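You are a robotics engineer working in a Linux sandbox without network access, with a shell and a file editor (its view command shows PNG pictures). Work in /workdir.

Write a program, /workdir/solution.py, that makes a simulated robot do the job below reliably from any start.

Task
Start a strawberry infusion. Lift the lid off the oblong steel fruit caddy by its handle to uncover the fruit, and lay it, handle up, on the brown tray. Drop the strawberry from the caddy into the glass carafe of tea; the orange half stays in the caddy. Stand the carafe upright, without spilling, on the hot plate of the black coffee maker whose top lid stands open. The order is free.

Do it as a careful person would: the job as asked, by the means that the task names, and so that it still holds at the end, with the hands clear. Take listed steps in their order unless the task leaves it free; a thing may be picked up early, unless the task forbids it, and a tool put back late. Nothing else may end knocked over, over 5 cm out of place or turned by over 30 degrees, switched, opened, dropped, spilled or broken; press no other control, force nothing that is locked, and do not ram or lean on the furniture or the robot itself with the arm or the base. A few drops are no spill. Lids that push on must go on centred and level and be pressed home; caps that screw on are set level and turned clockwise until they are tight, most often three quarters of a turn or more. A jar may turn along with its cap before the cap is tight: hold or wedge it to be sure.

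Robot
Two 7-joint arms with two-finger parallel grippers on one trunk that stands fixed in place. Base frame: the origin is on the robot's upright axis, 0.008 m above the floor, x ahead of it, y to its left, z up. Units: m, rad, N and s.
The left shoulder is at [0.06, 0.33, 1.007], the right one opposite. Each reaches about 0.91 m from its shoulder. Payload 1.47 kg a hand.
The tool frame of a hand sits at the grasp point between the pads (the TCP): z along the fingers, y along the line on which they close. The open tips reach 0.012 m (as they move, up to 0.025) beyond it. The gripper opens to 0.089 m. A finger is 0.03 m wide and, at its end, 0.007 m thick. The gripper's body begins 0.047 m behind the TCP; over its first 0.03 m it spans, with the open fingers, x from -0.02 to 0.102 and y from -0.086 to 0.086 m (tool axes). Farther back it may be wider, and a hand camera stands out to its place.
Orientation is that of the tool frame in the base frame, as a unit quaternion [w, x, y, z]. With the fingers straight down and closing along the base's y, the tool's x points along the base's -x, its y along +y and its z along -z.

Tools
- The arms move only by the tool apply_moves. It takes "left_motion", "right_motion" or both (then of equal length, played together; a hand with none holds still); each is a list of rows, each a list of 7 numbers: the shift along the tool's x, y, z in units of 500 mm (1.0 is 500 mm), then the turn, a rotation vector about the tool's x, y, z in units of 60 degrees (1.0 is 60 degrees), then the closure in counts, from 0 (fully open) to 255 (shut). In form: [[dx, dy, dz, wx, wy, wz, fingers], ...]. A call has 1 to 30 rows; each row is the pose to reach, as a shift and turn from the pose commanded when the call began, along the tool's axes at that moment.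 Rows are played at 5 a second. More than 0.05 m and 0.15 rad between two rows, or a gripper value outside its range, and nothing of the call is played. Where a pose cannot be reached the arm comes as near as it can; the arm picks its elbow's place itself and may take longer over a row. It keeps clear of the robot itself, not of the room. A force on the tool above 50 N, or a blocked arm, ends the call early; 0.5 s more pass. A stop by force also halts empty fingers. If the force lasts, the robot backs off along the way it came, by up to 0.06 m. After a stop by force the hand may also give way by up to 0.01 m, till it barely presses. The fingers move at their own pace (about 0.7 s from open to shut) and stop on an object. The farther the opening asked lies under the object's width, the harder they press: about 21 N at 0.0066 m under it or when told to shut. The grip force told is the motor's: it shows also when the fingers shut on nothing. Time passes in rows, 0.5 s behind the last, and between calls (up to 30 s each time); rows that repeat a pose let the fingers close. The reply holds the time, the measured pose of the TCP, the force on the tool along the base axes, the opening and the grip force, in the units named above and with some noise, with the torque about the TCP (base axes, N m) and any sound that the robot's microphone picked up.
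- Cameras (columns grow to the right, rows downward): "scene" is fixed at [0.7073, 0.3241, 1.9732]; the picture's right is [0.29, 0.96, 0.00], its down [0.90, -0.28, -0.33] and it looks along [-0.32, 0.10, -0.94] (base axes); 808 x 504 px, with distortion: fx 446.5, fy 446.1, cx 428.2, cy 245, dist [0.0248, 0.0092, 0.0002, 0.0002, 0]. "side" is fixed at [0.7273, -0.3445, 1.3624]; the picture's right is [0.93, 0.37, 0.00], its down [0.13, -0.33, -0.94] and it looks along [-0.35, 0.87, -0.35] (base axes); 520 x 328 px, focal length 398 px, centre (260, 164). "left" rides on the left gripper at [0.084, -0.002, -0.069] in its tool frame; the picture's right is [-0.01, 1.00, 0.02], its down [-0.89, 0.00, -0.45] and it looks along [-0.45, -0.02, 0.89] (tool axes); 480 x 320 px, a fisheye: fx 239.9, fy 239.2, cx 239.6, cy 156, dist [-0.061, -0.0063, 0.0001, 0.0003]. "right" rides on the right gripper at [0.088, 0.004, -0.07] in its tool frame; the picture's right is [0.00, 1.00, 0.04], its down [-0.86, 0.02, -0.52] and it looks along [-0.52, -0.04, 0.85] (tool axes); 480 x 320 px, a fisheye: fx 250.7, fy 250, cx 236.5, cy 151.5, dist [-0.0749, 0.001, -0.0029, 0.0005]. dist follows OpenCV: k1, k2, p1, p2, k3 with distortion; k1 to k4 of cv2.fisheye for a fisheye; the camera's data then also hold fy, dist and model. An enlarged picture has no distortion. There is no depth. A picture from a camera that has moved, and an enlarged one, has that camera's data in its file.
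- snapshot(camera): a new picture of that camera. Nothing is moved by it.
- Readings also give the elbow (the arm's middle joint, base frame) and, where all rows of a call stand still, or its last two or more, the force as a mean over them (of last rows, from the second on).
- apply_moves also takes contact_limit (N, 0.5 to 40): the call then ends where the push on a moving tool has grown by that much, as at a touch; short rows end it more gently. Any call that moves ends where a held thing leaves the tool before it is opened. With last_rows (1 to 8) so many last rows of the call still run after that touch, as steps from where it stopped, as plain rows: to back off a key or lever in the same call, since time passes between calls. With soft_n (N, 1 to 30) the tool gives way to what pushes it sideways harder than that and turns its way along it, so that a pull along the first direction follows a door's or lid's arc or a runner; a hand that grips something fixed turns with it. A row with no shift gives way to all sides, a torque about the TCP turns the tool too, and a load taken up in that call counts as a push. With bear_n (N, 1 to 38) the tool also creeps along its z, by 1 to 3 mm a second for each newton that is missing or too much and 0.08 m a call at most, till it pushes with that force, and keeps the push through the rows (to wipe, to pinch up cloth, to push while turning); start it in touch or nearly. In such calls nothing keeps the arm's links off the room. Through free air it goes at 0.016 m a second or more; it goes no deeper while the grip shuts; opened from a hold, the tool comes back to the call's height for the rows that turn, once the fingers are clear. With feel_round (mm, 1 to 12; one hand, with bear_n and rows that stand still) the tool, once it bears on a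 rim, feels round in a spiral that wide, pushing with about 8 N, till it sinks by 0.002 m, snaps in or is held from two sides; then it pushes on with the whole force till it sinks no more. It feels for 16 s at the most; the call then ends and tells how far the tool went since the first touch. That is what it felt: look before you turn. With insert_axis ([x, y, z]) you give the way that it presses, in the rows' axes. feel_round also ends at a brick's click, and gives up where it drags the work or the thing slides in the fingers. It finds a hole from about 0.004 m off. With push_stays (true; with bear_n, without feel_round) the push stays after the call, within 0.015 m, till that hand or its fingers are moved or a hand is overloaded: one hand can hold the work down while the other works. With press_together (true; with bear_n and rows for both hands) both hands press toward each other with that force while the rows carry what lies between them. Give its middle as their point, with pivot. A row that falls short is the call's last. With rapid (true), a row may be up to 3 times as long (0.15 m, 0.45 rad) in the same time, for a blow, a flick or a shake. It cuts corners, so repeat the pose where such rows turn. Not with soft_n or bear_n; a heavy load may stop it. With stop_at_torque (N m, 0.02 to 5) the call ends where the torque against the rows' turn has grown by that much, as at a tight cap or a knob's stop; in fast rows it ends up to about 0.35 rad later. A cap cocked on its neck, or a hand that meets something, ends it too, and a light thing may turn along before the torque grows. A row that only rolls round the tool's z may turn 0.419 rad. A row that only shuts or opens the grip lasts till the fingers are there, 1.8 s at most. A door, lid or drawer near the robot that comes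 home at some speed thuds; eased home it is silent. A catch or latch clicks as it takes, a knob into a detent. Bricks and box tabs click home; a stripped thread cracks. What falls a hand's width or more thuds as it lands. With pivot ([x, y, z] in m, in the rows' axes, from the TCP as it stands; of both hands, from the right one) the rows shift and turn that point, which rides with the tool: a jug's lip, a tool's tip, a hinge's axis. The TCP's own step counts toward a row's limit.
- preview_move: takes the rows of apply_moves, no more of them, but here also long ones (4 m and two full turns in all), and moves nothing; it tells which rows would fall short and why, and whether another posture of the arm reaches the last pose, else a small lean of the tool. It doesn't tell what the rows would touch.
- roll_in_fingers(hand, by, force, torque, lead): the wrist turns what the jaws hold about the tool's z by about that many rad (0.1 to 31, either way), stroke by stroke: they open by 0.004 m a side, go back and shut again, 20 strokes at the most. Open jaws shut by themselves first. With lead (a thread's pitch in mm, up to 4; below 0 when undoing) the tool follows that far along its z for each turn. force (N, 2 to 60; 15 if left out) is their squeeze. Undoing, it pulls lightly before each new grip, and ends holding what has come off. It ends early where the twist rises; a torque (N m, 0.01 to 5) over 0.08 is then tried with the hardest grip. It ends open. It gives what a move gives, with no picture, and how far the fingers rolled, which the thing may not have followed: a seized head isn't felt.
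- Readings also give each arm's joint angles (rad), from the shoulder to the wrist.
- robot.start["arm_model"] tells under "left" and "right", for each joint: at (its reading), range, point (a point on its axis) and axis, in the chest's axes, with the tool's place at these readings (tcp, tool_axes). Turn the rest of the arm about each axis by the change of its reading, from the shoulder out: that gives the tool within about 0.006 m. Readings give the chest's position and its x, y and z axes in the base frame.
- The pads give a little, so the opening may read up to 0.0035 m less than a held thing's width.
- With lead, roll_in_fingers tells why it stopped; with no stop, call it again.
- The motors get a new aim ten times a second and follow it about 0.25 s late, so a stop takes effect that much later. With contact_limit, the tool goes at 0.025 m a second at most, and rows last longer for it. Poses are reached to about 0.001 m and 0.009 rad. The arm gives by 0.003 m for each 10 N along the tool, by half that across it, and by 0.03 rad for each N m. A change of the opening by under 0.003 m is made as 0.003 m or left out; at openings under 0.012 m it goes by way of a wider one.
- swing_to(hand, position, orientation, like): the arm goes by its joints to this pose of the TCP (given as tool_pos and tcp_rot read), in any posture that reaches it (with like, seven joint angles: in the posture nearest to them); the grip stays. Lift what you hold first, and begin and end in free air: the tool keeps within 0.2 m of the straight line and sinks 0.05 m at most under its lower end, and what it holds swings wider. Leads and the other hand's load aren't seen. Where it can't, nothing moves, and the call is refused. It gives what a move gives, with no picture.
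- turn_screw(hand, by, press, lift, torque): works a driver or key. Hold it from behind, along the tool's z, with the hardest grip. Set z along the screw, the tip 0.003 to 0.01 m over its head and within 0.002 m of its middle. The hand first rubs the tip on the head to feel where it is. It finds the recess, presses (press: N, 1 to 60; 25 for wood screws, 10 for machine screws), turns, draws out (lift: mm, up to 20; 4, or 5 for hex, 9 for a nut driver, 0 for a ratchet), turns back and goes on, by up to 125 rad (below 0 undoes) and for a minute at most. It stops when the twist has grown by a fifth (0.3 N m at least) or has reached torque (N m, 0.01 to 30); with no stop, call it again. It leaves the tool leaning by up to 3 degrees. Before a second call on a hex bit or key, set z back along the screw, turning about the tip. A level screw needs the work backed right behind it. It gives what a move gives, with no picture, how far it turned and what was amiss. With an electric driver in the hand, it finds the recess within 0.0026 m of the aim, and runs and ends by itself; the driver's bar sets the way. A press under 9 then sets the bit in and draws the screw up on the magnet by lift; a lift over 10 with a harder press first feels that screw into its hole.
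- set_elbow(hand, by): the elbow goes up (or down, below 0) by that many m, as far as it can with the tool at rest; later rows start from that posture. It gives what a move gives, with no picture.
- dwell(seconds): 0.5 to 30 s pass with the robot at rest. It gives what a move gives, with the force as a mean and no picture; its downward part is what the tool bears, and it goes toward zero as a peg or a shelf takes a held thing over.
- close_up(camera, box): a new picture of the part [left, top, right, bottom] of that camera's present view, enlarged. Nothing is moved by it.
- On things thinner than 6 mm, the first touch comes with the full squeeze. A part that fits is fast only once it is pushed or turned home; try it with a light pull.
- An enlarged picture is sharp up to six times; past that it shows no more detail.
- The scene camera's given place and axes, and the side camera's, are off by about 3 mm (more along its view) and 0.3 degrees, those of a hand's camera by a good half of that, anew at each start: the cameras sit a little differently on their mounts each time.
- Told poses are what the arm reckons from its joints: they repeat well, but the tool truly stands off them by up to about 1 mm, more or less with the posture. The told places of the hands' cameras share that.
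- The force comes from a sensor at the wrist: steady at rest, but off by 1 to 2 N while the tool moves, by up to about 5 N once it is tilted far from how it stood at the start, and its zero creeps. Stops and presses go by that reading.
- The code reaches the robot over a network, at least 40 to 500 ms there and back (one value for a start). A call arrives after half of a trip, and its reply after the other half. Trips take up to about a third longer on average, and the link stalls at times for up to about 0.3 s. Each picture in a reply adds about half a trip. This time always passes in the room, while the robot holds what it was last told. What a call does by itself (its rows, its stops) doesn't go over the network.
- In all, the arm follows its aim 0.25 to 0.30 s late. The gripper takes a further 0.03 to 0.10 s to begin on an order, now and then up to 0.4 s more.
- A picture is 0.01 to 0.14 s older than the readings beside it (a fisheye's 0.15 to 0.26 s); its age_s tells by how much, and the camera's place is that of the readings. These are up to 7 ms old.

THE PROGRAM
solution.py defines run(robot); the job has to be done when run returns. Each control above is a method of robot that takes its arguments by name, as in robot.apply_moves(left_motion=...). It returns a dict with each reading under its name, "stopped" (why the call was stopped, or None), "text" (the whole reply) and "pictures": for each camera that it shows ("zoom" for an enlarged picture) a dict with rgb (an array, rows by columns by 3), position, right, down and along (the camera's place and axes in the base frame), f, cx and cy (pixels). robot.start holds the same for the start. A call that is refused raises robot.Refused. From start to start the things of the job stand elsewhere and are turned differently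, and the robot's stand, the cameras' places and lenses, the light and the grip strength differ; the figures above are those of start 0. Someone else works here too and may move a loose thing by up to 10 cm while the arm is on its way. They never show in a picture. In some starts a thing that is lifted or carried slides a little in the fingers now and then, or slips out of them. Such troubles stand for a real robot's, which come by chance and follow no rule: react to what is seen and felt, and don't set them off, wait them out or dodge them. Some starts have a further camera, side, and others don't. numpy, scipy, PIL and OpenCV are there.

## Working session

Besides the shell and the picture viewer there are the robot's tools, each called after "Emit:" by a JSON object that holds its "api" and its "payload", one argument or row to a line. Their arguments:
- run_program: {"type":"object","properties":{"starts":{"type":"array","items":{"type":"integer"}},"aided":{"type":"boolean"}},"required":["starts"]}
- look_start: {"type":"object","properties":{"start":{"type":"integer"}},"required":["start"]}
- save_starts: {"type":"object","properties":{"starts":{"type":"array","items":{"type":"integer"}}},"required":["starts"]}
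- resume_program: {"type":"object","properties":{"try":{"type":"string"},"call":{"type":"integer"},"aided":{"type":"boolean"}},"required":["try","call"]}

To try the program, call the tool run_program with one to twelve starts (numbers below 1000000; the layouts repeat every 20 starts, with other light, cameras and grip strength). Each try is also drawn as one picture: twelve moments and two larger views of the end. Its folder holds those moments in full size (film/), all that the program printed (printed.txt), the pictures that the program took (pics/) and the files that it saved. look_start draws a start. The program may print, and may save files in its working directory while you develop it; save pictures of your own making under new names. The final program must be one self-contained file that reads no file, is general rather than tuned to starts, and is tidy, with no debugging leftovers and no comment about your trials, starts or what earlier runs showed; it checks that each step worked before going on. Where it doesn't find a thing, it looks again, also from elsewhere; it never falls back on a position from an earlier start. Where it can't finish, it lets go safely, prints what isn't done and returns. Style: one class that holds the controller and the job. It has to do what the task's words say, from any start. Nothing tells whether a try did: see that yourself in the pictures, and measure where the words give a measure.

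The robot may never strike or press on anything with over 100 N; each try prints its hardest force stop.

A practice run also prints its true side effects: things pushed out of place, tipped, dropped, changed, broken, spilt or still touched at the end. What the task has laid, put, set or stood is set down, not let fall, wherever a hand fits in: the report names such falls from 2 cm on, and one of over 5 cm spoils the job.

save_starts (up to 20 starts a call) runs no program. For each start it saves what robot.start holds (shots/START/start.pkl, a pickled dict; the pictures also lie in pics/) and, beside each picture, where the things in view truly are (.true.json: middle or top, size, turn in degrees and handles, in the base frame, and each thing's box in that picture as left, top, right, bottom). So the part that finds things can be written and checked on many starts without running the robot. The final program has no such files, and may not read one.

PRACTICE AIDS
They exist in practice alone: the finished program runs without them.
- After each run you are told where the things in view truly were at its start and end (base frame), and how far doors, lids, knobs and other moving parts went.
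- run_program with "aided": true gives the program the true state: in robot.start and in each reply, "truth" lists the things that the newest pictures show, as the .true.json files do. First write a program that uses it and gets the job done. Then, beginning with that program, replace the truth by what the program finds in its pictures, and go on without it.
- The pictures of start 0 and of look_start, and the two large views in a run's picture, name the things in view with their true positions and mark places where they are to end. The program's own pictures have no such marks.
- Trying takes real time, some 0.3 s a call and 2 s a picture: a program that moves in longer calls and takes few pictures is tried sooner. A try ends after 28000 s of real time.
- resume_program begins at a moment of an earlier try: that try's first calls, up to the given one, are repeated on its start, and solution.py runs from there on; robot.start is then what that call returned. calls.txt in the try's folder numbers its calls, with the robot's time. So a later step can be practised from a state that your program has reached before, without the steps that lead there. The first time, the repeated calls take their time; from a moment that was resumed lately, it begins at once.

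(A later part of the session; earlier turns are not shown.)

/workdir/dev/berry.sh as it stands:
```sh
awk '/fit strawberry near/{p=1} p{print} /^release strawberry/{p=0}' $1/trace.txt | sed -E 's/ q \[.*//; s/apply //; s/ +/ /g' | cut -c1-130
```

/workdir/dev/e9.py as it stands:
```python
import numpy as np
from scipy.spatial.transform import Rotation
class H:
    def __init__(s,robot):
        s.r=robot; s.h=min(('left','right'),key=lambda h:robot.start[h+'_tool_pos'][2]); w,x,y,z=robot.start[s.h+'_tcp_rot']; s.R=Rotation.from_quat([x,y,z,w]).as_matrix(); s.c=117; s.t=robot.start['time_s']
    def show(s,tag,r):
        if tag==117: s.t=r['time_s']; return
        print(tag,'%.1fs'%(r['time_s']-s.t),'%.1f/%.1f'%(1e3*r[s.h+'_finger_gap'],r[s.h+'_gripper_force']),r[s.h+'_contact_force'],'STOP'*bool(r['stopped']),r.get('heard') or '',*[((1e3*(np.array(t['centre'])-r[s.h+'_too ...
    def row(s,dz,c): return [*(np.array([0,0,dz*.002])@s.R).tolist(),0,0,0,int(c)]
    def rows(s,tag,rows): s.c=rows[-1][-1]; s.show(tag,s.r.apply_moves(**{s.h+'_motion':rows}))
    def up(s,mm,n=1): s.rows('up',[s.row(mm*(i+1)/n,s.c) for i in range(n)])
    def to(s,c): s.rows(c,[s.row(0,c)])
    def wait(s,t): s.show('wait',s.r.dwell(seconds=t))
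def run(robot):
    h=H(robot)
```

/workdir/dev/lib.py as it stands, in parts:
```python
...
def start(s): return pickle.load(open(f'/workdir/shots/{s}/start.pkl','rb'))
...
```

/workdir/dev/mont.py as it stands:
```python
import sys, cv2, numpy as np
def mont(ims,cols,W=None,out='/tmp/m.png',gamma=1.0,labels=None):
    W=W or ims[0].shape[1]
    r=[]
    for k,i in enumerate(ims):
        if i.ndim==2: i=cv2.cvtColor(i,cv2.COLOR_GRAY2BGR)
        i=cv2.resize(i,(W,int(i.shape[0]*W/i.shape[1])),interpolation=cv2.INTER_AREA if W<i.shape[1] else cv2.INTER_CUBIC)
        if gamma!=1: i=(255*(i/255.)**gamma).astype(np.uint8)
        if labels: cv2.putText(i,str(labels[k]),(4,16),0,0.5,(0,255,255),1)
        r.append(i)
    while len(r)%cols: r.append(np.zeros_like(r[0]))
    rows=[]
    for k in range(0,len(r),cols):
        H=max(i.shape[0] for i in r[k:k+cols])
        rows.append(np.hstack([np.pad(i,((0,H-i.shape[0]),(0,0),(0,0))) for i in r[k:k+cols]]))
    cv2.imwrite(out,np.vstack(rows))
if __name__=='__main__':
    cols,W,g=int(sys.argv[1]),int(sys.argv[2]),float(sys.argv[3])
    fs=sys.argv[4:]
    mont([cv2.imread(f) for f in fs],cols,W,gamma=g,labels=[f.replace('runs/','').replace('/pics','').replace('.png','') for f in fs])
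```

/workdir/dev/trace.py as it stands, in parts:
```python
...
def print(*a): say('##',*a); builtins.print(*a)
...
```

Emit:
{"api": "resume_program", "payload": {
  "try": "045_start101",
  "call": 109
}}

```text
start 101: the program crashed; ended at 245 s after 5 calls; force stops 0; side effects: strawberry broken; strawberry is still touched; picture: runs/052_start101/film.png
truly, at the start (base frame, m): pan lid middle [0.619, -0.144, 0.979], turned -11.0 degrees; serving tray middle [0.888, -0.21, 0.871], turned 86.0 degrees; coffee carafe middle [0.687, 0.288, 0.929], turned 58.0 degrees; front coffee maker hot plate top [0.901, 0.201, 0.896], turned -103.0 degrees
truly, at the end (base frame, m): pan lid middle [0.888, -0.208, 0.889], turned -5.0 degrees; serving tray middle [0.888, -0.21, 0.871], turned 86.0 degrees; strawberry middle [0.614, -0.069, 0.881], turned -7.0 degrees; coffee carafe middle [0.687, 0.288, 0.929], turned 58.0 degrees; front coffee maker hot plate top [0.901, 0.201, 0.896], turned -103.0 degrees; food pan middle [0.612, -0.133, 0.912], turned -13.0 degrees; orange half middle [0.594, -0.211, 0.884], turned -13.0 degrees; front coffee maker switch middle [0.817, 0.22, 0.876], turned to -0.0 degrees (shut 0.0, open 44.0); microwave counter left sliding door middle [0.518, -0.218, 0.499], slid to 0.0 (shut 0.0, open 0.354); front coffee maker middle [0.951, 0.19, 1.006], turned -103.0 degrees
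truly, parts that move: front coffee maker switch turns from 0 (shut) to 44 (open) degrees: -0 at the start, -0 to -0 on the way, -0 at the end; microwave counter left sliding door slides from 0 (shut) to 354 (open) mm: 0 at the start, 0 to 0 on the way, 0 at the end
['stopped', 'text', 'every row is in reach', 'pictures']
Traceback (most recent call last):
  File "solution.py", line 26, in run
    for c in (171,171,171,171): poll(h,c)
                                ~~~~^^^^^
  File "solution.py", line 6, in poll
    o.append('%.2f:%.1f/%.1f'%(r['time_s']-t,1e3*r[h.h+'_finger_gap'],r[h.h+'_gripper_force']))
                               ~^^^^^^^^^^
KeyError: 'time_s'
```

```bash
cd /workdir; cat runs/052_start101/calls.txt | tail -6; (cat dev/e9.py; echo "    r=robot.snapshot(camera='left'); print(list(r), r['text'][:300])
    def ramp(c,n,step):
        h.to(117); h.rows('ramp%d'%c,[[.002*(k%2),0,0,0,0,0,max(117,c-round(step*max(k,0)))] for k in range(6,-n-1,-1)])
    for i in range(6): ramp(171,0,9.4); h.wait(.5)") > solution.py
```

```text
109 242.9 s dwell
110 243.0 s preview_move
111 244.2 s apply_moves
112 245.1 s apply_moves
113 245.2 s preview_move
114 245.3 s snapshot
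```

Emit:
{"api": "resume_program", "payload": {
  "try": "045_start101",
  "call": 109
}}

```text
start 101: the program ran to its end; ended at 269 s after 19 calls; force stops 0; side effects: strawberry broken; picture: runs/053_start101/film.png
truly, at the start (base frame, m): pan lid middle [0.619, -0.144, 0.979], turned -11.0 degrees; serving tray middle [0.888, -0.21, 0.871], turned 86.0 degrees; coffee carafe middle [0.687, 0.288, 0.929], turned 58.0 degrees; front coffee maker hot plate top [0.901, 0.201, 0.896], turned -103.0 degrees
truly, at the end (base frame, m): pan lid middle [0.888, -0.208, 0.889], turned -5.0 degrees; serving tray middle [0.888, -0.21, 0.871], turned 86.0 degrees; strawberry middle [0.611, -0.068, 0.881], turned -7.0 degrees; coffee carafe middle [0.687, 0.288, 0.929], turned 58.0 degrees; front coffee maker hot plate top [0.901, 0.201, 0.896], turned -103.0 degrees; food pan middle [0.612, -0.133, 0.912], turned -13.0 degrees; orange half middle [0.594, -0.211, 0.884], turned -13.0 degrees; front coffee maker switch middle [0.817, 0.22, 0.876], turned to -0.0 degrees (shut 0.0, open 44.0); microwave counter left sliding door middle [0.518, -0.218, 0.499], slid to 0.0 (shut 0.0, open 0.354); front coffee maker middle [0.951, 0.19, 1.006], turned -103.0 degrees
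truly, parts that move: front coffee maker switch turns from 0 (shut) to 44 (open) degrees: -0 at the start, -0 to -0 on the way, -0 at the end; microwave counter left sliding door slides from 0 (shut) to 354 (open) mm: 0 at the start, 0 to 0 on the way, 0 at the end
['stopped', 'text', 'taken', 'pictures'] taken
ramp171 2.1s 28.8/22.8 [-0.3, 0.0, -0.2]  
wait 1.1s 29.2/0.1 [-0.7, 0.0, -0.1]  
ramp171 2.3s 29.6/0.0 [-0.6, 0.1, -0.1]  
wait 1.1s 29.6/0.0 [-0.6, -0.1, -0.1]  
ramp171 2.1s 28.8/0.0 [-0.7, -0.1, -0.3]  
wait 1.1s 28.8/0.1 [-0.6, -0.2, -0.4]  
ramp171 2.1s 29.2/0.1 [-0.6, -0.1, -0.2]  
wait 1.1s 29.2/0.1 [-0.6, -0.1, -0.2]  
ramp171 2.1s 29.6/0.0 [-0.7, -0.2, -0.2]  
wait 1.1s 29.6/0.0 [-0.7, 0.1, -0.3]  
ramp171 2.1s 28.8/0.0 [-0.6, 0.0, -0.2]  
wait 1.1s 28.8/0.0 [-0.7, 0.0, -0.2]
```

```bash
cd /workdir; grep -n -B6 -A3 -m1 "carry from lid" runs/045_start101/trace.txt | cut -c1-150; grep -E " 1(5[5-9]|6[0-9])\.[0-9] s" runs/045_start101/calls.txt; for n in 100 101 102 103 104 105 106 109 110; do grep -m1 "carry from lid" runs/045_start$n/trace.txt | cut -c1-40;  grep -m1 "carry from carafe" runs/045_start$n/trace.txt | cut -c1-42; done | paste - -; for n in 27 49 46; do grep -h -m1 "carry from lid" runs/0{44,19}_start$n/trace.txt 2>/dev/null| cut -c1-40; done
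```

```text
33-  .73.8 swing r 0 [ 0.582 -0.136  1.045] F [0.3, -0.1, -0.2] gap 0.026 0.1 q [ 0.38 -0.07  0.07  2.09 -0.6   0.68 -0.53] dq 0.07
34-fit lid near [ 0.62  -0.144  0.961 -0.201  0.   ] score 0.58 err [ 0.9  0.   1.2 -0.5]
35-fit lid near [ 0.62  -0.144  0.961 -0.2    0.   ] score 0.58 err [ 0.8  0.5  1.2 -0.4]
36-  .83.1 apply r 14 [ 0.614 -0.143  1.   ] F [-0.1, -0.1, -0.4] gap 0.026 0.1 q [ 0.35  0.06  0.04  2.07 -0.67  0.57 -0.48] 
37-feel 0.0000
38-  .86.2 apply r 1 [ 0.614 -0.143  1.   ] F [0.1, -0.3, -0.2] gap 0.0076 28.0 q [ 0.35  0.06  0.04  2.07 -0.67  0.57 -0.48] 
39:carry from lid gap 0.0076 grip 28.0 tcp [-5.4 -0.1 40. ] tilt 0 z 98 off [-197. -400.]
40-  .88.5 apply r 7 [ 0.611 -0.189  1.022] F [0.2, 0.0, -2.4] gap 0.0076 27.5 q [ 0.29 -0.04 -0.01  2.17 -0.47  0.46 -0.85] 
41-carry from lid gap 0.0076 grip 27.5 tcp [-5.2 -0.2 42.5] tilt 1 z 118 off [-190. -444.]
42-  .99.8 apply r 26 [ 0.876 -0.208  0.929] F [0.1, -0.2, -2.2] gap 0.008 27.7 q [ 0.18  0.98 -0.01  0.92 -0.22  0.64 -1.19] 
63 156.4 s apply_moves
64 159.0 s apply_moves
65 160.3 s dwell
66 160.6 s close_up
67 162.3 s dwell
68 162.6 s close_up
69 164.6 s swing_to
70 165.9 s dwell
71 166.5 s close_up
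72 168.2 s dwell
73 168.5 s close_up
carry from lid gap 0.0075 grip 28.0 tcp 	carry from carafe gap 0.0135 grip 27.6 tcp
carry from lid gap 0.0076 grip 28.0 tcp 	carry from carafe gap 0.0141 grip 27.2 tcp
carry from lid gap 0.0075 grip 22.0 tcp 	carry from carafe gap 0.0133 grip 21.7 tcp
carry from lid gap 0.0076 grip 27.6 tcp 	carry from carafe gap 0.0132 grip 27.9 tcp
carry from lid gap 0.0077 grip 27.8 tcp 	carry from carafe gap 0.0137 grip 27.5 tcp
carry from lid gap 0.0076 grip 27.9 tcp 	carry from carafe gap 0.0132 grip 27.8 tcp
carry from lid gap 0.0077 grip 27.5 tcp 	carry from carafe gap 0.0132 grip 28.1 tcp
carry from lid gap 0.0076 grip 23.7 tcp 	carry from carafe gap 0.014 grip 23.9 tcp 
carry from lid gap 0.0076 grip 27.7 tcp 	carry from carafe gap 0.0132 grip 28.6 tcp
carry from lid gap 0.0077 grip 27.7 tcp 
carry from lid gap 0.0077 grip 27.6 tcp 
carry from lid gap 0.0076 grip 28.0 tcp 
carry from lid gap 0.0076 grip 27.7 tcp 
```

```bash
cd /workdir; (cat dev/e9.py; echo "    def two(a,b):
        h.to(117); h.rows('%d>%d'%(a,b),[[.002,0,0,0,0,0,a],[0,0,0,0,0,0,b]]); h.wait(.5)
    for i in range(8): two(181,171)") > solution.py
```

```text
(no output)
```

Emit:
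{"api": "resume_program", "payload": {
  "try": "045_start101",
  "call": 109
}}

```text
start 101: the program ran to its end; ended at 273 s after 24 calls; force stops 0; side effects: strawberry broken; picture: runs/054_start101/film.png
truly, at the start (base frame, m): pan lid middle [0.619, -0.144, 0.979], turned -11.0 degrees; serving tray middle [0.888, -0.21, 0.871], turned 86.0 degrees; coffee carafe middle [0.687, 0.288, 0.929], turned 58.0 degrees; front coffee maker hot plate top [0.901, 0.201, 0.896], turned -103.0 degrees
truly, at the end (base frame, m): pan lid middle [0.888, -0.208, 0.889], turned -5.0 degrees; serving tray middle [0.888, -0.21, 0.871], turned 86.0 degrees; strawberry middle [0.612, -0.068, 0.881], turned -7.0 degrees; coffee carafe middle [0.687, 0.288, 0.929], turned 58.0 degrees; front coffee maker hot plate top [0.901, 0.201, 0.896], turned -103.0 degrees; food pan middle [0.612, -0.133, 0.912], turned -13.0 degrees; orange half middle [0.594, -0.211, 0.884], turned -13.0 degrees; front coffee maker switch middle [0.817, 0.22, 0.876], turned to -0.0 degrees (shut 0.0, open 44.0); microwave counter left sliding door middle [0.518, -0.218, 0.499], slid to 0.0 (shut 0.0, open 0.354); front coffee maker middle [0.951, 0.19, 1.006], turned -103.0 degrees
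truly, parts that move: front coffee maker switch turns from 0 (shut) to 44 (open) degrees: -0 at the start, -0 to -0 on the way, -0 at the end; microwave counter left sliding door slides from 0 (shut) to 354 (open) mm: 0 at the start, 0 to 0 on the way, 0 at the end
181>171 1.6s 31.5/5.3 [-0.6, 0.3, 0.1]  
wait 1.2s 31.5/4.8 [-0.8, 0.0, 0.0]  
181>171 1.6s 30.0/4.2 [-0.7, -0.1, -0.1]  
wait 1.2s 30.0/3.7 [-0.7, 0.3, -0.1]  
181>171 1.0s 30.4/2.1 [-0.6, 0.3, -0.2]  
wait 1.2s 30.4/2.6 [-0.5, 0.2, -0.3]  
181>171 1.7s 31.5/0.0 [-0.6, 0.1, 0.0]  
wait 1.1s 28.8/0.0 [-0.9, 0.0, -0.2]  
181>171 1.7s 29.2/0.1 [-0.8, -0.1, -0.2]  
wait 1.1s 29.2/0.1 [-0.7, 0.1, -0.1]  
181>171 1.7s 29.2/0.0 [-0.9, 0.2, -0.3]  
wait 1.1s 29.2/0.0 [-0.8, 0.0, -0.1]  
181>171 1.6s 28.8/0.0 [-0.8, -0.1, -0.3]  
wait 1.2s 28.8/0.0 [-0.7, 0.1, 0.0]  
181>171 1.6s 29.6/0.1 [-0.7, 0.2, -0.1]  
wait 1.2s 29.6/0.0 [-0.8, 0.2, -0.1]
```

```bash
cd /workdir; cat > dev/e11.py <<'E'
import numpy as np
from scipy.spatial.transform import Rotation as Ro
class H:
    def __init__(s,robot):
        s.r=robot; s.h=min(('left','right'),key=lambda h:robot.start[h+'_tool_pos'][2]); s.l=robot.start; s.p0,s.R0=s.pose(); s.c=172
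    def pose(s):
        w,x,y,z=s.l[s.h+'_tcp_rot']; return np.array(s.l[s.h+'_tool_pos']),Ro.from_quat([x,y,z,w]).as_matrix()
    def mv(s,rows,**k): s.t=s.l['time_s']; s.l=s.r.apply_moves(**{s.h+'_motion':rows},**k); return s.l
    def row(s,dx=0,dy=0,up=0,yaw=0,c=117):
        p,R=s.pose(); Z=Ro.from_rotvec([0,0,np.radians(yaw)]).as_matrix(); m=s.p0+.015*s.R0[:,2]
        P=m+Z@(s.p0-m)+s.R0@[dx/1e3,dy/1e3,0]+[0,0,up/1e3]
        return [*((P-p)@R*2).tolist(),*(Ro.from_matrix(R.T@Z@s.R0).as_rotvec()/np.radians(60)).tolist(),int(c)]
    def go(s,**k):
        r=np.array(s.row(**k)); s.mv([[0]*6+[117]]+[[*(r[:6]*f).tolist(),117] for f in (.2,.4,.6,.8,1)]); print('\n',k,end=' ')
    def say(s):
        r=s.l; print('%.1f/%.1f'%(1e3*r[s.h+'_finger_gap'],r[s.h+'_gripper_force'])+'S'*bool(r['stopped'])+('(%.1fs)'%(r['time_s']-s.t))*(r['time_s']-s.t>1.65),end=' ')
    def check(s):
        s.say(); f=s.l[s.h+'_gripper_force']
        if f>9 or f<2:
            s.l=s.r.dwell(seconds=.5); f=s.l[s.h+'_gripper_force']
            if f<2: s.c+=10 if f<1 else 6; print('DENT',s.c,end=' ')
    def close(s,n=1):
        for i in range(n): s.mv([[0]*6+[s.c]]); s.check(); s.mv([[0]*6+[117]])
def run(robot):
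    h=H(robot)
E
(cat dev/e11.py; echo "    print(h.R0.round(2))
    for k in (dict(yaw=-20),dict(dx=6),dict(dx=-6),dict(up=-2),dict(yaw=20),dict()): h.go(**k); h.close(8)") > solution.py
```

```text
(no output)
```

Emit:
{"api": "resume_program", "payload": {
  "try": "045_start101",
  "call": 109
}}

```text
start 101: the program ran to its end; ended at 377 s after 106 calls; force stops 0; side effects: strawberry broken; picture: runs/055_start101/film.png
truly, at the start (base frame, m): pan lid middle [0.619, -0.144, 0.979], turned -11.0 degrees; serving tray middle [0.888, -0.21, 0.871], turned 86.0 degrees; coffee carafe middle [0.687, 0.288, 0.929], turned 58.0 degrees; front coffee maker hot plate top [0.901, 0.201, 0.896], turned -103.0 degrees
truly, at the end (base frame, m): pan lid middle [0.888, -0.208, 0.889], turned -5.0 degrees; serving tray middle [0.888, -0.21, 0.871], turned 86.0 degrees; strawberry middle [0.61, -0.07, 0.881], turned 3.0 degrees; coffee carafe middle [0.687, 0.288, 0.929], turned 58.0 degrees; front coffee maker hot plate top [0.901, 0.201, 0.896], turned -103.0 degrees; food pan middle [0.612, -0.132, 0.912], turned -13.0 degrees; orange half middle [0.594, -0.21, 0.884], turned -13.0 degrees; front coffee maker switch middle [0.817, 0.22, 0.876], turned to -0.0 degrees (shut 0.0, open 44.0); microwave counter left sliding door middle [0.518, -0.218, 0.499], slid to 0.0 (shut 0.0, open 0.354); front coffee maker middle [0.951, 0.19, 1.006], turned -103.0 degrees
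truly, parts that move: front coffee maker switch turns from 0 (shut) to 44 (open) degrees: -0 at the start, -0 to -0 on the way, -0 at the end; microwave counter left sliding door slides from 0 (shut) to 354 (open) mm: 0 at the start, 0 to 0 on the way, 0 at the end
[[ 0.97 -0.18  0.17]
 [-0.19 -0.98  0.02]
 [ 0.17 -0.06 -0.98]]

 {'yaw': -20} 30.9/3.5(2.2s) 30.9/3.2 28.3/0.0 DENT 182 26.9/3.3 26.9/3.1 26.9/3.2 26.9/2.9 26.9/2.7 
 {'dx': 6} 27.3/3.8 26.9/5.7 26.0/1.5S(2.0s) DENT 188 25.2/6.0 25.2/4.2 24.8/6.1 24.8/10.1 25.2/5.7 
 {'dx': -6} 25.2/4.1 25.2/6.2 25.2/4.1 25.2/5.8 25.2/4.6 25.2/6.1 25.2/3.9 25.2/5.7 
 {'up': -2} 25.2/4.4 25.2/5.9 25.2/3.6 25.2/3.8(1.8s) 25.2/5.8 25.2/4.3 25.2/3.7(1.8s) 24.8/9.6 
 {'yaw': 20} 25.2/5.9(1.7s) 25.2/6.6 25.2/7.3 25.2/5.7(1.9s) 25.2/6.0 25.2/5.8(1.8s) 25.2/6.2 25.6/4.7 
 {} 24.8/4.2 24.8/3.0 24.8/2.9 24.8/3.7 24.8/2.9 24.8/3.2 24.8/2.5 24.8/2.9
```

```bash
cd /workdir; (cat dev/e11.py; echo "    h.mv([[0]*6+[215]]); h.say(); h.mv([[0]*6+[215]]*10); h.say(); h.mv([[0]*6+[117]])
    for c in range(185,225,3):
        h.mv([[0]*6+[c]]); print(c,end=':'); h.say(); f=h.l[h.h+'_gripper_force']; h.mv([[0]*6+[117]])
        if f>3.8: break
    for start,extra in ((80,0),(117,0),(150,0),(c-20,0),(117,1),(150,1),(117,2),(117,3),(117,5)):
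        print('\n',start,extra,end=' ')
        for i in range(10):
            h.mv([[-.002,0,0,0,0,0,start]]*3); h.mv([[.002*((k+extra+1)%2 or 2),0,0,0,0,0,c] for k in range(extra+1)]); h.say()") > solution.py
```

```text
(no output)
```

Emit:
{"api": "resume_program", "payload": {
  "try": "045_start101",
  "call": 109
}}

```text
start 101: the program ran to its end; ended at 493 s after 187 calls; force stops 0; side effects: strawberry broken; picture: runs/056_start101/film.png
truly, at the start (base frame, m): pan lid middle [0.619, -0.144, 0.979], turned -11.0 degrees; serving tray middle [0.888, -0.21, 0.871], turned 86.0 degrees; coffee carafe middle [0.687, 0.288, 0.929], turned 58.0 degrees; front coffee maker hot plate top [0.901, 0.201, 0.896], turned -103.0 degrees
truly, at the end (base frame, m): pan lid middle [0.888, -0.208, 0.889], turned -5.0 degrees; serving tray middle [0.888, -0.21, 0.871], turned 86.0 degrees; strawberry middle [0.634, -0.075, 0.874], turned 3.0 degrees; coffee carafe middle [0.687, 0.288, 0.929], turned 58.0 degrees; front coffee maker hot plate top [0.901, 0.201, 0.896], turned -103.0 degrees; food pan middle [0.612, -0.131, 0.912], turned -13.0 degrees; orange half middle [0.594, -0.209, 0.884], turned -13.0 degrees; front coffee maker switch middle [0.817, 0.22, 0.876], turned to -0.0 degrees (shut 0.0, open 44.0); microwave counter left sliding door middle [0.518, -0.218, 0.499], slid to 0.0 (shut 0.0, open 0.354); front coffee maker middle [0.951, 0.19, 1.006], turned -103.0 degrees
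truly, parts that move: front coffee maker switch turns from 0 (shut) to 44 (open) degrees: -0 at the start, -0 to -0 on the way, -0 at the end; microwave counter left sliding door slides from 0 (shut) to 354 (open) mm: 0 at the start, 0 to 0 on the way, 0 at the end
20.8/15.1 17.6/13.6(2.7s) 185:24.8/1.1 188:25.2/6.3(1.7s) 
 80 0 25.2/9.7 25.2/10.3 25.2/9.7 25.6/5.8 25.2/6.8 25.2/9.5 25.6/5.7 25.2/6.6 25.2/9.7 25.2/8.5 
 117 0 25.2/7.8 25.6/6.2 25.6/6.8 25.6/6.7 25.6/6.6 25.6/6.2 25.2/6.7 25.6/6.6 25.6/6.4 25.6/7.2 
 150 0 25.2/8.3 25.2/6.1 25.2/9.0 25.6/6.3 25.2/8.2 25.2/6.6 25.2/5.9 23.5/3.7 23.5/2.9S 23.9/1.0 
 168 0 23.5/1.4S 23.5/0.5 23.5/0.2 23.5/0.0 23.5/0.1 23.5/0.0 23.5/0.0 23.5/0.1 23.5/0.0 23.5/0.0 
 117 1 23.5/0.1 23.5/0.0 23.5/0.2 23.5/0.1 23.5/0.1 23.5/0.2 23.5/0.0 23.5/0.0 23.5/0.1 23.5/0.1 
 150 1 23.9/0.0 23.9/0.2 23.9/0.1 23.9/0.0 23.9/0.1 23.9/0.0 23.9/0.0 23.9/0.0 23.9/0.1 23.9/0.1 
 117 2 23.9/0.0 23.9/0.0 23.9/0.1 23.9/0.1 23.9/0.1 23.9/0.1 23.9/0.1 23.9/0.0 23.9/0.1 23.9/0.2 
 117 3 23.9/0.1 23.9/0.1 23.9/0.0 23.9/0.0 22.9/0.2 22.9/0.1 22.9/0.1 22.9/0.0 22.9/0.2 22.9/0.2 
 117 5 22.9/0.0(1.9s) 22.9/0.0(1.9s) 22.9/0.1(1.9s) 22.9/0.0(1.8s) 22.9/0.1(1.9s) 22.9/0.2(1.9s) 22.9/0.1(1.9s) 22.9/0.0(1.9s) 22.9/0.1(2.0s) 22.9/0.1(1.9s)
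```

```bash
cd /workdir; (cat dev/e11.py; echo "    h.go(up=-2.5); h.close(14)") > solution.py
```

```text
(no output)
```

Emit:
{"api": "resume_program", "payload": {
  "try": "045_start101",
  "call": 109
}}

```text
start 101: the program ran to its end; ended at 287 s after 33 calls; force stops 0; side effects: strawberry broken; picture: runs/057_start101/film.png
truly, at the start (base frame, m): pan lid middle [0.619, -0.144, 0.979], turned -11.0 degrees; serving tray middle [0.888, -0.21, 0.871], turned 86.0 degrees; coffee carafe middle [0.687, 0.288, 0.929], turned 58.0 degrees; front coffee maker hot plate top [0.901, 0.201, 0.896], turned -103.0 degrees
truly, at the end (base frame, m): pan lid middle [0.888, -0.208, 0.889], turned -5.0 degrees; serving tray middle [0.888, -0.21, 0.871], turned 86.0 degrees; strawberry middle [0.611, -0.069, 0.881], turned -10.0 degrees; coffee carafe middle [0.687, 0.288, 0.929], turned 58.0 degrees; front coffee maker hot plate top [0.901, 0.201, 0.896], turned -103.0 degrees; food pan middle [0.612, -0.133, 0.912], turned -13.0 degrees; orange half middle [0.594, -0.211, 0.884], turned -13.0 degrees; front coffee maker switch middle [0.817, 0.22, 0.876], turned to -0.0 degrees (shut 0.0, open 44.0); microwave counter left sliding door middle [0.518, -0.218, 0.499], slid to 0.0 (shut 0.0, open 0.354); front coffee maker middle [0.951, 0.19, 1.006], turned -103.0 degrees
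truly, parts that move: front coffee maker switch turns from 0 (shut) to 44 (open) degrees: -0 at the start, -0 to -0 on the way, -0 at the end; microwave counter left sliding door slides from 0 (shut) to 354 (open) mm: 0 at the start, 0 to 0 on the way, 0 at the end

 {'up': -2.5} 32.3/0.0(1.8s) DENT 182 26.0/1.9 24.8/16.7 DENT 188 24.8/3.4 24.8/2.7 24.4/4.4 24.4/4.2 23.5/0.4S(2.1s) DENT 198 22.1/7.0(1.9s) 22.1/6.0(1.7s) 22.1/5.8(1.8s) 22.1/6.4(1.7s) 22.1/5.6(1.9s) 22.1/5.9
```

```bash
cd /workdir; sed -i "s/s.l=s.r.dwell(seconds=.5); f=s.l\[s.h+'_gripper_force'\]/s.t=s.l['time_s']; s.l=s.r.dwell(seconds=.5); f=s.l[s.h+'_gripper_force']; print('>',end=''); s.say()/" dev/e11.py; (cat dev/e11.py; echo "    h.go(up=-1.8); h.close(14)") > solution.py
```

```text
(no output)
```

Emit:
{"api": "resume_program", "payload": {
  "try": "045_start101",
  "call": 109
}}

```text
start 101: the program ran to its end; ended at 290 s after 34 calls; force stops 0; side effects: strawberry broken; picture: runs/058_start101/film.png
truly, at the start (base frame, m): pan lid middle [0.619, -0.144, 0.979], turned -11.0 degrees; serving tray middle [0.888, -0.21, 0.871], turned 86.0 degrees; coffee carafe middle [0.687, 0.288, 0.929], turned 58.0 degrees; front coffee maker hot plate top [0.901, 0.201, 0.896], turned -103.0 degrees
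truly, at the end (base frame, m): pan lid middle [0.888, -0.208, 0.889], turned -5.0 degrees; serving tray middle [0.888, -0.21, 0.871], turned 86.0 degrees; strawberry middle [0.612, -0.069, 0.881], turned -7.0 degrees; coffee carafe middle [0.687, 0.288, 0.929], turned 58.0 degrees; front coffee maker hot plate top [0.901, 0.201, 0.896], turned -103.0 degrees; food pan middle [0.612, -0.133, 0.912], turned -13.0 degrees; orange half middle [0.594, -0.211, 0.884], turned -13.0 degrees; front coffee maker switch middle [0.817, 0.22, 0.876], turned to -0.0 degrees (shut 0.0, open 44.0); microwave counter left sliding door middle [0.518, -0.218, 0.499], slid to 0.0 (shut 0.0, open 0.354); front coffee maker middle [0.951, 0.19, 1.006], turned -103.0 degrees
truly, parts that move: front coffee maker switch turns from 0 (shut) to 44 (open) degrees: -0 at the start, -0 to -0 on the way, -0 at the end; microwave counter left sliding door slides from 0 (shut) to 354 (open) mm: 0 at the start, 0 to 0 on the way, 0 at the end

 {'up': -1.8} 28.8/0.1(2.0s) >28.8/0.1 DENT 182 26.5/0.3 >26.5/0.1 DENT 192 24.4/8.7(1.9s) 24.4/8.7 24.8/7.1(1.9s) 24.4/8.7 24.4/9.2(1.8s) >24.4/9.0 24.4/8.6 24.4/9.1(1.9s) >24.4/8.8 24.4/9.0 24.4/9.4(1.9s) >24.4/9.3 24.4/9.0(1.8s) 24.4/9.0(1.9s) 24.8/7.9(1.7s)
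```

```bash
cd /workdir; for r in runs/03[89]_* runs/04[0-3]_*; do echo == $r; tail -2 $r/solution.py | cut -c1-200; cut -c1-110 $r/printed.txt | head -14; done; sh dev/berry.sh runs/037_start49 | grep -B1 -A8 -m1 "gap 0.03"; cat runs/026_start27/solution.py | tail -14; head -c 1500 runs/026_start27/out.txt;  cat runs/022_start27/solution.py | tail -14; head -c 1500 runs/022_start27/out.txt
```

```text
== runs/038_start49
    s = robot.start
    print(s['time_s'],s['left_tool_pos'],s['left_finger_gap'],s['left_gripper_force'],s['left_contact_force'])
167.6 [0.2685, 0.7087, 1.0216] 0.0321 7.7 [0.2, -0.2, 0.3]
== runs/039_start49
    s = robot.start
    print(s['time_s'],s['left_tool_pos'],s['left_finger_gap'],s['left_gripper_force'],s['left_contact_force'])
154.2 [0.4737, 0.4178, 0.8836] 0.0484 0.0 [0.1, -0.1, 0.1]
== runs/040_start49
    h=H(robot)
    h.up(2.5); h.wait(.6); h.to(173); h.wait(.5); h.up(5,3); h.wait(10)
up 0.7s 48.4/0.2 [0.2, 0.0, 0.0]   | wait 1.2s 48.4/0.0 [0.0, 0.1, -0.1]   | 173 1.0s 30.4/4.4 [-1.0, 0.6, 4.1
== runs/041_start49
    h=H(robot)
    z=lambda:robot.close_up(camera='left',box=[160,150,320,290]); print(h.R.round(2)); h.wait(.5); z(); h.to(173); h.wait(.5); z()
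[[ 0.26 -0.96 -0.05]
 [-0.96 -0.25 -0.08]
 [ 0.06  0.07 -1.  ]]
wait 1.0s 48.4/0.2 [0.1, -0.1, 0.0]   ([-1.0, 2.0, 15.0], 56.0, 0, '')
173 1.7s 32.1/8.2 [-0.5, -0.2, 2.6]   ([-0.0, 3.0, 15.0], 56.0, 0, '')
wait 1.1s 32.1/8.2 [-0.5, -0.1, 2.7]   ([-0.0, 3.0, 15.0], 56.0, 0, '')
== runs/042_start49
    h=H(robot)
    h.wait(.5); h.rows('ramp',[[.001*(k%2),0,0,0,0,0,173-round(9.4*k)] for k in (4,3,2,1,0)]); h.wait(.5); h.wait(3)
wait 1.0s 48.4/0.2 [0.1, -0.1, 0.0]   ([-1.0, 2.0, 15.0], 56.0, 0, '')
ramp 2.1s 32.1/9.2 [0.2, -0.1, 3.0]   ([-1.0, 4.0, 15.0], 57.0, 0, '')
wait 1.0s 31.6/8.1 [0.0, -0.2, 3.1]   ([-1.0, 4.0, 15.0], 57.0, 0, '')
wait 3.6s 31.6/8.2 [0.0, -0.1, 3.2]   ([-1.0, 4.0, 15.0], 57.0, 0, '')
== runs/043_start49
    h=H(robot)
    h.wait(.5); h.to(169); h.wait(.5); h.up(6,3); h.wait(2)
wait 1.0s 48.4/0.2 [0.1, -0.1, 0.0]   ([-1.0, 2.0, 15.0], 56.0, 0, '')
169 1.0s 33.2/7.6 [0.3, -0.1, 0.7]   ([-0.0, 3.0, 15.0], 56.0, 0, '')
wait 1.1s 33.2/7.5 [0.4, 0.0, 1.0]   ([-0.0, 3.0, 15.0], 56.0, 0, '')
up 1.2s 33.2/7.9 [0.1, 0.1, 0.2]   ([-1.0, 4.0, 16.0], 56.0, 0, '')
wait 2.6s 33.2/7.7 [0.2, 0.1, -0.1]   ([-1.0, 4.0, 16.0], 56.0, 0, '')
pinch strawberry gap 0.0484 grip 0.1 tcp [ 1.4 -1.7 29.5] tilt 0 z 4 off [-241. -327.]
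 .153.6 l 1 [0.473 0.417 0.884] F [0.1, -0.2, 2.8] gap 0.0321 8.5
 .154.8 l 3 [0.473 0.417 0.888] F [0.4, -0.3, -0.2] gap 0.0321 8.0
carry from strawberry gap 0.0321 grip 8.0 tcp [ 3.2 -2.8 29.1] tilt 0 z 9 off [-243. -327.]
 .157.6 l 11 [0.474 0.42 1.057] F [0.2, 0.0, -0.3] gap 0.0316 7.2
carry from strawberry gap 0.0316 grip 7.2 tcp [ 2.2 -3.9 29.8] tilt 2 z 177 off [-240. -324.]
 .161.4 l 15 [0.267 0.708 1.072] F [0.2, -0.5, -0.1] gap 0.0316 6.8
fit carafe near [0.267 0.712 0.852 1.066 0. ] score 0.72 err [ 1.7 3.2 2.4 -0.9]
carry from strawberry gap 0.0316 grip 6.8 tcp [ 0.8 -3.5 31.6] tilt 7 z 190 off [-244. 30.]
 .165.5 l 10 [0.268 0.709 1.022] F [0.0, 0.0, 0.0] gap 0.0316 7.2
def run(robot):
    h=min(('left','right'),key=lambda h:robot.start[h+'_tool_pos'][2]); out=[]; rg=np.random.default_rng(1)
    def mv(rows): return robot.apply_moves(**{h+'_motion':rows})
    try:
        c=170; at=np.zeros(6)
        for i in range(80):
            to=rg.uniform(-1,1,6)*[.006,.005,.003,0,0,.12]-[0,0,.002,0,0,0]; d=(to-at).tolist(); at=to
            mv([[0]*6+[122],[x/2 for x in d]+[122],d+[122],d+[122]])
            r=mv([[.001*(k%2),0,0,0,0,0,c-round(9.4*k)] for k in (4,3,2,1,0)]); a,s=r[h+'_gripper_force'],bool(r['stopped'])
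            out.append(('%.1f/'%(1e3*r[h+'_finger_gap']) if i<6 or i%8==0 else '')+'%.1f%s '%(a,'S'*s))
            if s or a>6.5 or a<1.5:
                r2=robot.dwell(seconds=1); b=r2[h+'_gripper_force']; out.append('[%.1f -> %.1f/%.1f] '%(1e3*r[h+'_finger_gap'],1e3*r2[h+'_finger_gap'],b))
                if b<2: c+=4; out.append('DENT ')
    finally: open('out.txt','w').write(''.join(out)+'\n')
31.7/3.7 31.4/4.8 31.7/4.1 31.4/4.5 31.4/4.6 31.4/4.4 4.8 4.6 31.4/3.1 6.0 3.5 5.5 4.3 5.1 4.4 4.3 31.4/4.3 3.4 4.2 4.4 4.2 4.4 9.0 [30.7 -> 30.1/0.0] DENT 0.6 [28.2 -> 28.2/0.7] DENT 27.5/1.7 0.1S [26.9 -> 27.2/0.1] DENT 23.1 [24.3 -> 25.6/0.2] DENT 0.4 [25.0 -> 25.0/0.7] DENT 3.5 4.9 11.9 [24.0 -> 24.0/3.9] 2.8 22.1/23.2 [22.1 -> 23.0/0.6] DENT 11.6 [25.0 -> 25.0/11.7] 10.9 [25.0 -> 25.0/11.4] 11.2 [25.0 -> 25.0/11.6] 9.3 [24.3 -> 24.3/9.6] 11.5 [25.0 -> 25.0/11.1] 10.1 [24.3 -> 24.3/10.2] 11.1 [24.3 -> 25.0/8.9] 24.3/9.5 [24.3 -> 24.3/9.7] 9.4 [25.0 -> 25.0/9.4] 9.4 [24.3 -> 24.3/9.4] 10.1 [25.0 -> 25.0/9.7] 10.0 [24.0 -> 24.0/10.2] 10.0 [24.3 -> 24.3/9.9] 9.9 [24.3 -> 24.3/9.5] 8.0 [25.0 -> 25.0/8.4] 25.0/10.3 [25.0 -> 25.0/10.6] 7.5 [24.0 -> 24.0/7.7] 8.2 [24.0 -> 24.0/8.6] 8.6 [24.0 -> 24.0/8.8] 8.2 [24.0 -> 24.0/8.5] 9.3 [24.3 -> 24.3/9.9] 9.5 [24.3 -> 24.3/9.3] 9.9 [25.0 -> 25.0/9.8] 24.0/10.2 [24.0 -> 24.0/9.5] 9.2 [24.0 -> 24.0/8.5] 6.1 10.1 [24.3 -> 24.3/9.5] 9.3 [24.0 -> 24.0/8.9] 10.0 [24.3 -> 24.3/9.6] 9.5 [24.3 -> 24.3/9.6] 8.4 [24.3 -> 24.3/8.7] 24.3/9.6 [24.3 -> 24.3/9.1] 9.1 [24.3 -> 24.3/9.2] 10.1 [24.0 -> 24.0/9.9] 9.8 [24.0 -> 24.0/10.2] 9.4 [24.3 -> 24.3/9.3] 9.7 [24.3 -> 24.3/10.1] 8.6 [24.0 -> 24.0/8.1] 8.7 [24.0 -> 24.0/8.7] 24.3/9.2 [24.3 -> 24.3/8.4] 9.0 [24.0 -> 24.0/9.6] 8.9 [24.3 -> 24.3/8.8] 8.3 [24.0 -> 24.0/8.3] 8.6 [24.0 -> 24.0/8.2] 9.7 [24.3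 -> 24.3/9.4] 7.5 [24.3 -> 24.3/7.9] 7.7 [24.0 -> 24.0/7.7] 
        else: rows=[[0]*6+[c]]
        r=mv(rows); r2=robot.dwell(seconds=.5)
        return r[h+'_gripper_force'],r2[h+'_gripper_force'],1e3*r2[h+'_finger_gap'],bool(r['stopped'])
    c0=160
    for mode,under,n in (('plain',7,14),('plain',5,10),('move',4,10),('plain',4,10)):
        out.append('\n%s %d: '%(mode,under))
        for i in range(n):
            a,b,g,s=f(c0+under,mode); out.append('%.1f/%.1f%s '%(a,b,'S'*s))
            if s or a>8 or b<.25:
                c0+=3
                while f(c0,'plain')[1]<.4 and c0<215: c0+=2
                out.append('DENT c0=%d '%c0)
            if c0>210: break
    open('out.txt','w').write(''.join(out)+'\n')

plain 7: 3.1/3.2 2.9/3.2 3.6/3.2 2.6/2.1 3.1/2.7 2.6/3.0 2.1/2.5 2.9/3.0 2.7/2.4 2.3/2.4 3.1/2.5 3.3/2.1 2.9/2.5 2.5/2.9 
plain 5: 3.7/3.8 1.7/2.5 2.3/2.6 0.4/0.9S DENT c0=165 2.3/2.6 2.3/2.7 2.3/2.4 2.7/2.7 2.4/2.4 2.4/2.8 
move 4: 19.7/0.9 DENT c0=168 3.8/4.1 1.6/2.3 2.1/2.0 2.4/2.2 3.5/3.9 2.1/2.5 2.3/2.6 2.7/2.8 3.6/3.6 
plain 4: 2.0/1.9 2.3/2.2 2.3/2.4 3.7/4.2 2.0/1.6 2.8/2.3 2.0/2.4 3.5/4.1 2.2/2.1 2.9/2.5 
```

```bash
cd /workdir; grep -E " 8[3-6]\.[0-9] s" runs/045_start101/calls.txt; (cat dev/e11.py; echo "    for c in (226,229,231,232,233,234,235,236,238,240,244,248):
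        h.mv([[0]*6+[c]]); print(c,end=':'); h.say(); h.mv([[0]*6+[200]])
    for c in (237,243):
      for start,extra in ((117,0),(200,0),(117,1),(200,1),(117,2),(200,2),(200,3)):
        print('\n',c,start,extra,end=' ')
        for i in range(4):
            h.mv([[-.001*((2*extra+1)%2 or 2),0,0,0,0,0,start]]*3); h.mv([[.001*((k+extra+1)%2 or 3),0,0,0,0,0,c] for k in range(extra+1)]); h.say()") > solution.py
```

```text
47 83.1 s apply_moves
48 84.5 s dwell
49 86.2 s apply_moves
```

Emit:
{"api": "resume_program", "payload": {
  "try": "045_start101",
  "call": 48
}}

```text
start 101: the program ran to its end; ended at 294 s after 136 calls; force stops 0; side effects: bain marie lid1 is still touched; picture: runs/059_start101/film.png
truly, at the start (base frame, m): pan lid middle [0.619, -0.144, 0.979], turned -11.0 degrees; serving tray middle [0.888, -0.21, 0.871], turned 86.0 degrees; coffee carafe middle [0.687, 0.288, 0.929], turned 58.0 degrees; front coffee maker hot plate top [0.901, 0.201, 0.896], turned -103.0 degrees
truly, at the end (base frame, m): pan lid middle [0.622, -0.123, 0.979], turned -9.0 degrees; serving tray middle [0.888, -0.21, 0.871], turned 86.0 degrees; coffee carafe middle [0.687, 0.288, 0.929], turned 58.0 degrees; front coffee maker hot plate top [0.901, 0.201, 0.896], turned -103.0 degrees; food pan middle [0.612, -0.133, 0.912], turned -13.0 degrees; front coffee maker switch middle [0.817, 0.22, 0.876], turned to -0.0 degrees (shut 0.0, open 44.0)
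truly, parts that move: middle coffee maker lid turns from 0 (shut) to 100 (open) degrees: -0 at the start, -0 to -0 on the way, -0 at the end; front coffee maker switch turns from 0 (shut) to 44 (open) degrees: -0 at the start, -0 to -0 on the way, -0 at the end; back coffee maker lid turns from 0 (shut) to 100 (open) degrees: -0 at the start, -0 to -0 on the way, -0 at the end; front coffee maker lid turns from 0 (shut) to 100 (open) degrees: 100 at the start, 100 to 100 on the way, 100 at the end; microwave door turns from 0 (shut) to 95 (open) degrees: 0 at the start, 0 to 0 on the way, 0 at the end
226:10.1/0.0 229:9.7/0.1 231:8.0/0.4 232:8.0/0.8 233:8.0/0.0 234:8.0/3.4 235:7.6/1.2 236:7.6/21.5(1.7s) 238:7.6/22.4 240:7.6/22.3 244:7.6/23.0(2.3s) 248:7.6/23.3 
 237 117 0 7.6/22.0(2.3s) 7.6/23.3 7.6/22.1 7.6/21.0 
 237 200 0 7.6/22.7 7.6/22.4 7.6/22.5 7.6/21.6 
 237 117 1 7.6/22.1(1.9s) 7.6/21.4 7.6/21.6 7.6/21.7 
 237 200 1 7.6/22.2 7.6/22.1(1.7s) 7.6/22.3 7.6/22.6 
 237 117 2 7.6/22.1(1.9s) 7.6/22.1(2.1s) 7.6/21.4(1.9s) 7.6/23.2(1.9s) 
 237 200 2 7.6/22.8(1.7s) 7.6/22.6(1.7s) 7.6/22.9(1.7s) 7.6/22.4 
 237 200 3 7.6/22.7 7.6/23.2 7.6/23.0(2.3s) 7.6/23.1 
 243 117 0 7.6/23.6(2.1s) 8.0/23.2 8.0/22.0 8.0/22.4 
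 243 200 0 8.0/22.6 8.0/21.5 8.0/22.0 8.0/22.0 
 243 117 1 8.0/22.7(1.7s) 8.0/23.1(1.9s) 8.0/16.9 7.6/23.4 
 243 200 1 8.0/22.7 8.0/22.2 8.0/22.2 8.4/21.3 
 243 117 2 8.4/21.2(2.1s) 8.4/20.9(1.9s) 8.4/21.6(2.0s) 8.8/15.8(2.5s) 
 243 200 2 8.4/21.0 8.8/16.6(2.0s) 8.8/20.3 8.8/20.0 
 243 200 3 9.2/19.2 9.2/20.3 9.2/18.4 9.2/19.6
```

```bash
cd /workdir; (cat dev/e11.py; echo "    h.c=171
    for i in range(30):
        h.mv([[.001,0,0,0,0,0,h.c],[0,0,0,0,0,0,h.c-4]]); h.check(); h.mv([[0]*6+[110]])") > solution.py
```

```text
(no output)
```

Emit:
{"api": "resume_program", "payload": {
  "try": "045_start101",
  "call": 109
}}

```text
start 101: the program ran to its end; ended at 338 s after 63 calls; force stops 0; side effects: strawberry broken; picture: runs/060_start101/film.png
truly, at the start (base frame, m): pan lid middle [0.619, -0.144, 0.979], turned -11.0 degrees; serving tray middle [0.888, -0.21, 0.871], turned 86.0 degrees; coffee carafe middle [0.687, 0.288, 0.929], turned 58.0 degrees; front coffee maker hot plate top [0.901, 0.201, 0.896], turned -103.0 degrees
truly, at the end (base frame, m): pan lid middle [0.888, -0.208, 0.889], turned -5.0 degrees; serving tray middle [0.888, -0.21, 0.871], turned 86.0 degrees; strawberry middle [0.611, -0.068, 0.881], turned -6.0 degrees; coffee carafe middle [0.687, 0.288, 0.929], turned 58.0 degrees; front coffee maker hot plate top [0.901, 0.201, 0.896], turned -103.0 degrees; food pan middle [0.612, -0.134, 0.912], turned -13.0 degrees; orange half middle [0.594, -0.211, 0.884], turned -13.0 degrees; front coffee maker switch middle [0.817, 0.22, 0.876], turned to -0.0 degrees (shut 0.0, open 44.0); microwave counter left sliding door middle [0.518, -0.218, 0.499], slid to 0.0 (shut 0.0, open 0.354);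 front coffee maker middle [0.951, 0.19, 1.006], turned -103.0 degrees
truly, parts that move: front coffee maker switch turns from 0 (shut) to 44 (open) degrees: -0 at the start, -0 to -0 on the way, -0 at the end; microwave counter left sliding door slides from 0 (shut) to 354 (open) mm: 0 at the start, 0 to 0 on the way, 0 at the end
31.5/4.6 30.9/0.0(1.8s) >30.9/0.0 DENT 181 27.5/3.7 27.5/3.5 27.3/5.7 27.3/0.1(1.9s) >27.3/0.1 DENT 191 24.8/2.9(2.0s) 23.9/7.3 24.4/3.8 23.5/0.1(1.8s) >23.9/0.2 DENT 201 22.5/7.0 22.5/5.0(2.3s) 22.5/6.0(1.8s) 22.5/6.1(2.0s) 22.5/6.4(2.1s) 22.5/5.2(1.7s) 22.5/6.2(2.1s) 22.5/6.8(2.0s) 22.5/6.2(2.1s) 22.5/6.2(2.0s) 22.5/6.3(2.1s) 22.5/6.5(2.0s) 22.5/6.4(2.1s) 22.5/6.3(2.0s) 22.5/6.5(2.0s) 22.5/5.5(2.1s) 22.5/6.5(2.0s) 22.5/5.8(2.1s) 22.5/6.3(2.0s) 22.5/6.1(2.1s)
```

```bash
cd /workdir; (cat dev/e11.py; echo "    h.c=175; h.mv([[0]*6+[107]]); h.mv([[0]*6+[117]]); h.close(25)") > solution.py
```

```text
(no output)
```

Emit:
{"api": "resume_program", "payload": {
  "try": "045_start101",
  "call": 109
}}

```text
start 101: the program ran to its end; ended at 306 s after 54 calls; force stops 0; side effects: strawberry broken; picture: runs/061_start101/film.png
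truly, at the start (base frame, m): pan lid middle [0.619, -0.144, 0.979], turned -11.0 degrees; serving tray middle [0.888, -0.21, 0.871], turned 86.0 degrees; coffee carafe middle [0.687, 0.288, 0.929], turned 58.0 degrees; front coffee maker hot plate top [0.901, 0.201, 0.896], turned -103.0 degrees
truly, at the end (base frame, m): pan lid middle [0.888, -0.208, 0.889], turned -5.0 degrees; serving tray middle [0.888, -0.21, 0.871], turned 86.0 degrees; strawberry middle [0.612, -0.069, 0.881], turned -7.0 degrees; coffee carafe middle [0.687, 0.288, 0.929], turned 58.0 degrees; front coffee maker hot plate top [0.901, 0.201, 0.896], turned -103.0 degrees; food pan middle [0.612, -0.133, 0.912], turned -13.0 degrees; orange half middle [0.594, -0.211, 0.884], turned -13.0 degrees; front coffee maker switch middle [0.817, 0.22, 0.876], turned to -0.0 degrees (shut 0.0, open 44.0); microwave counter left sliding door middle [0.518, -0.218, 0.499], slid to 0.0 (shut 0.0, open 0.354); front coffee maker middle [0.951, 0.19, 1.006], turned -103.0 degrees
truly, parts that move: front coffee maker switch turns from 0 (shut) to 44 (open) degrees: -0 at the start, -0 to -0 on the way, -0 at the end; microwave counter left sliding door slides from 0 (shut) to 354 (open) mm: 0 at the start, 0 to 0 on the way, 0 at the end
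25.2/18.2 >27.3/0.1 DENT 185 25.6/1.8 >25.6/2.1 25.6/2.9 25.6/2.3 25.6/2.7 25.6/2.3 25.6/2.8 25.6/2.9 25.6/3.0 25.6/2.9 25.6/2.8 25.6/2.5 25.6/3.2 25.6/2.8 25.6/3.2 25.6/2.5 25.6/2.7 25.6/2.8 25.6/3.3 25.6/3.0 25.6/2.8 25.6/2.3 25.6/2.9 25.6/2.8 25.6/3.2
```

```bash
cd /workdir; ls runs/041_start49/pics runs/021_start27/pics; ls runs/045_start101/pics | grep png | sed -n 20,40p | tr '\n' ' '; (cat dev/e11.py; echo "    robot.close_up(camera='left',box=[200,190,290,260]); robot.close_up(camera='left',box=[160,150,320,290])
    h.c=171; h.go(yaw=-35); h.close(1); h.go(yaw=30); h.close(1); h.go(yaw=-35); h.close(1); h.go(yaw=30); h.close(8)") > solution.py
```

```text
runs/021_start27/pics:
141_zoom.json
141_zoom.png
258_zoom.json
258_zoom.png

runs/041_start49/pics:
123_zoom.json
123_zoom.png
126_zoom.json
126_zoom.png
042_zoom.png 046_zoom.png 048_zoom.png 054_right.png 075_scene.png 082_zoom.png 084_zoom.png 088_zoom.png 090_zoom.png 096_zoom.png 099_zoom.png 106_zoom.png 110_zoom.png 117_left.png 152_zoom.png 156_zoom.png 163_zoom.png 166_zoom.png 173_left.png 208_zoom.png 211_zoom.png 
```

Emit:
{"api": "resume_program", "payload": {
  "try": "045_start101",
  "call": 109
}}

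```text
start 101: the program ran to its end; ended at 286 s after 31 calls; force stops 0; side effects: strawberry broken; picture: runs/062_start101/film.png
truly, at the start (base frame, m): pan lid middle [0.619, -0.144, 0.979], turned -11.0 degrees; serving tray middle [0.888, -0.21, 0.871], turned 86.0 degrees; coffee carafe middle [0.687, 0.288, 0.929], turned 58.0 degrees; front coffee maker hot plate top [0.901, 0.201, 0.896], turned -103.0 degrees
truly, at the end (base frame, m): pan lid middle [0.888, -0.208, 0.889], turned -5.0 degrees; serving tray middle [0.888, -0.21, 0.871], turned 86.0 degrees; strawberry middle [0.615, -0.068, 0.881], turned 2.0 degrees; coffee carafe middle [0.687, 0.288, 0.929], turned 58.0 degrees; front coffee maker hot plate top [0.901, 0.201, 0.896], turned -103.0 degrees; food pan middle [0.612, -0.133, 0.912], turned -13.0 degrees; orange half middle [0.594, -0.211, 0.884], turned -13.0 degrees; front coffee maker switch middle [0.817, 0.22, 0.876], turned to -0.0 degrees (shut 0.0, open 44.0); microwave counter left sliding door middle [0.518, -0.218, 0.499], slid to 0.0 (shut 0.0, open 0.354); front coffee maker middle [0.951, 0.19, 1.006], turned -103.0 degrees
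truly, parts that move: front coffee maker switch turns from 0 (shut) to 44 (open) degrees: -0 at the start, -0 to -0 on the way, -0 at the end; microwave counter left sliding door slides from 0 (shut) to 354 (open) mm: 0 at the start, 0 to 0 on the way, 0 at the end

 {'yaw': -35} 29.6/0.0S(2.6s) >29.6/0.2 DENT 181 
 {'yaw': 30} 27.9/7.6 
 {'yaw': -35} 26.5/1.0 >26.5/0.4 DENT 191 
 {'yaw': 30} 24.8/8.3(1.9s) 24.8/9.2(1.7s) >24.8/9.2 24.4/8.7 24.4/8.3 24.8/6.7(1.8s) 24.8/6.8(1.9s) 24.4/7.1(1.7s) 24.4/6.6(1.8s)
```

```bash
cd /workdir; python3 dev/mont.py 2 480 0.8 runs/062_start101/pics/*.png runs/041_start49/pics/126_zoom.png runs/021_start27/pics/258_zoom.png
```

```text
(no output)
```

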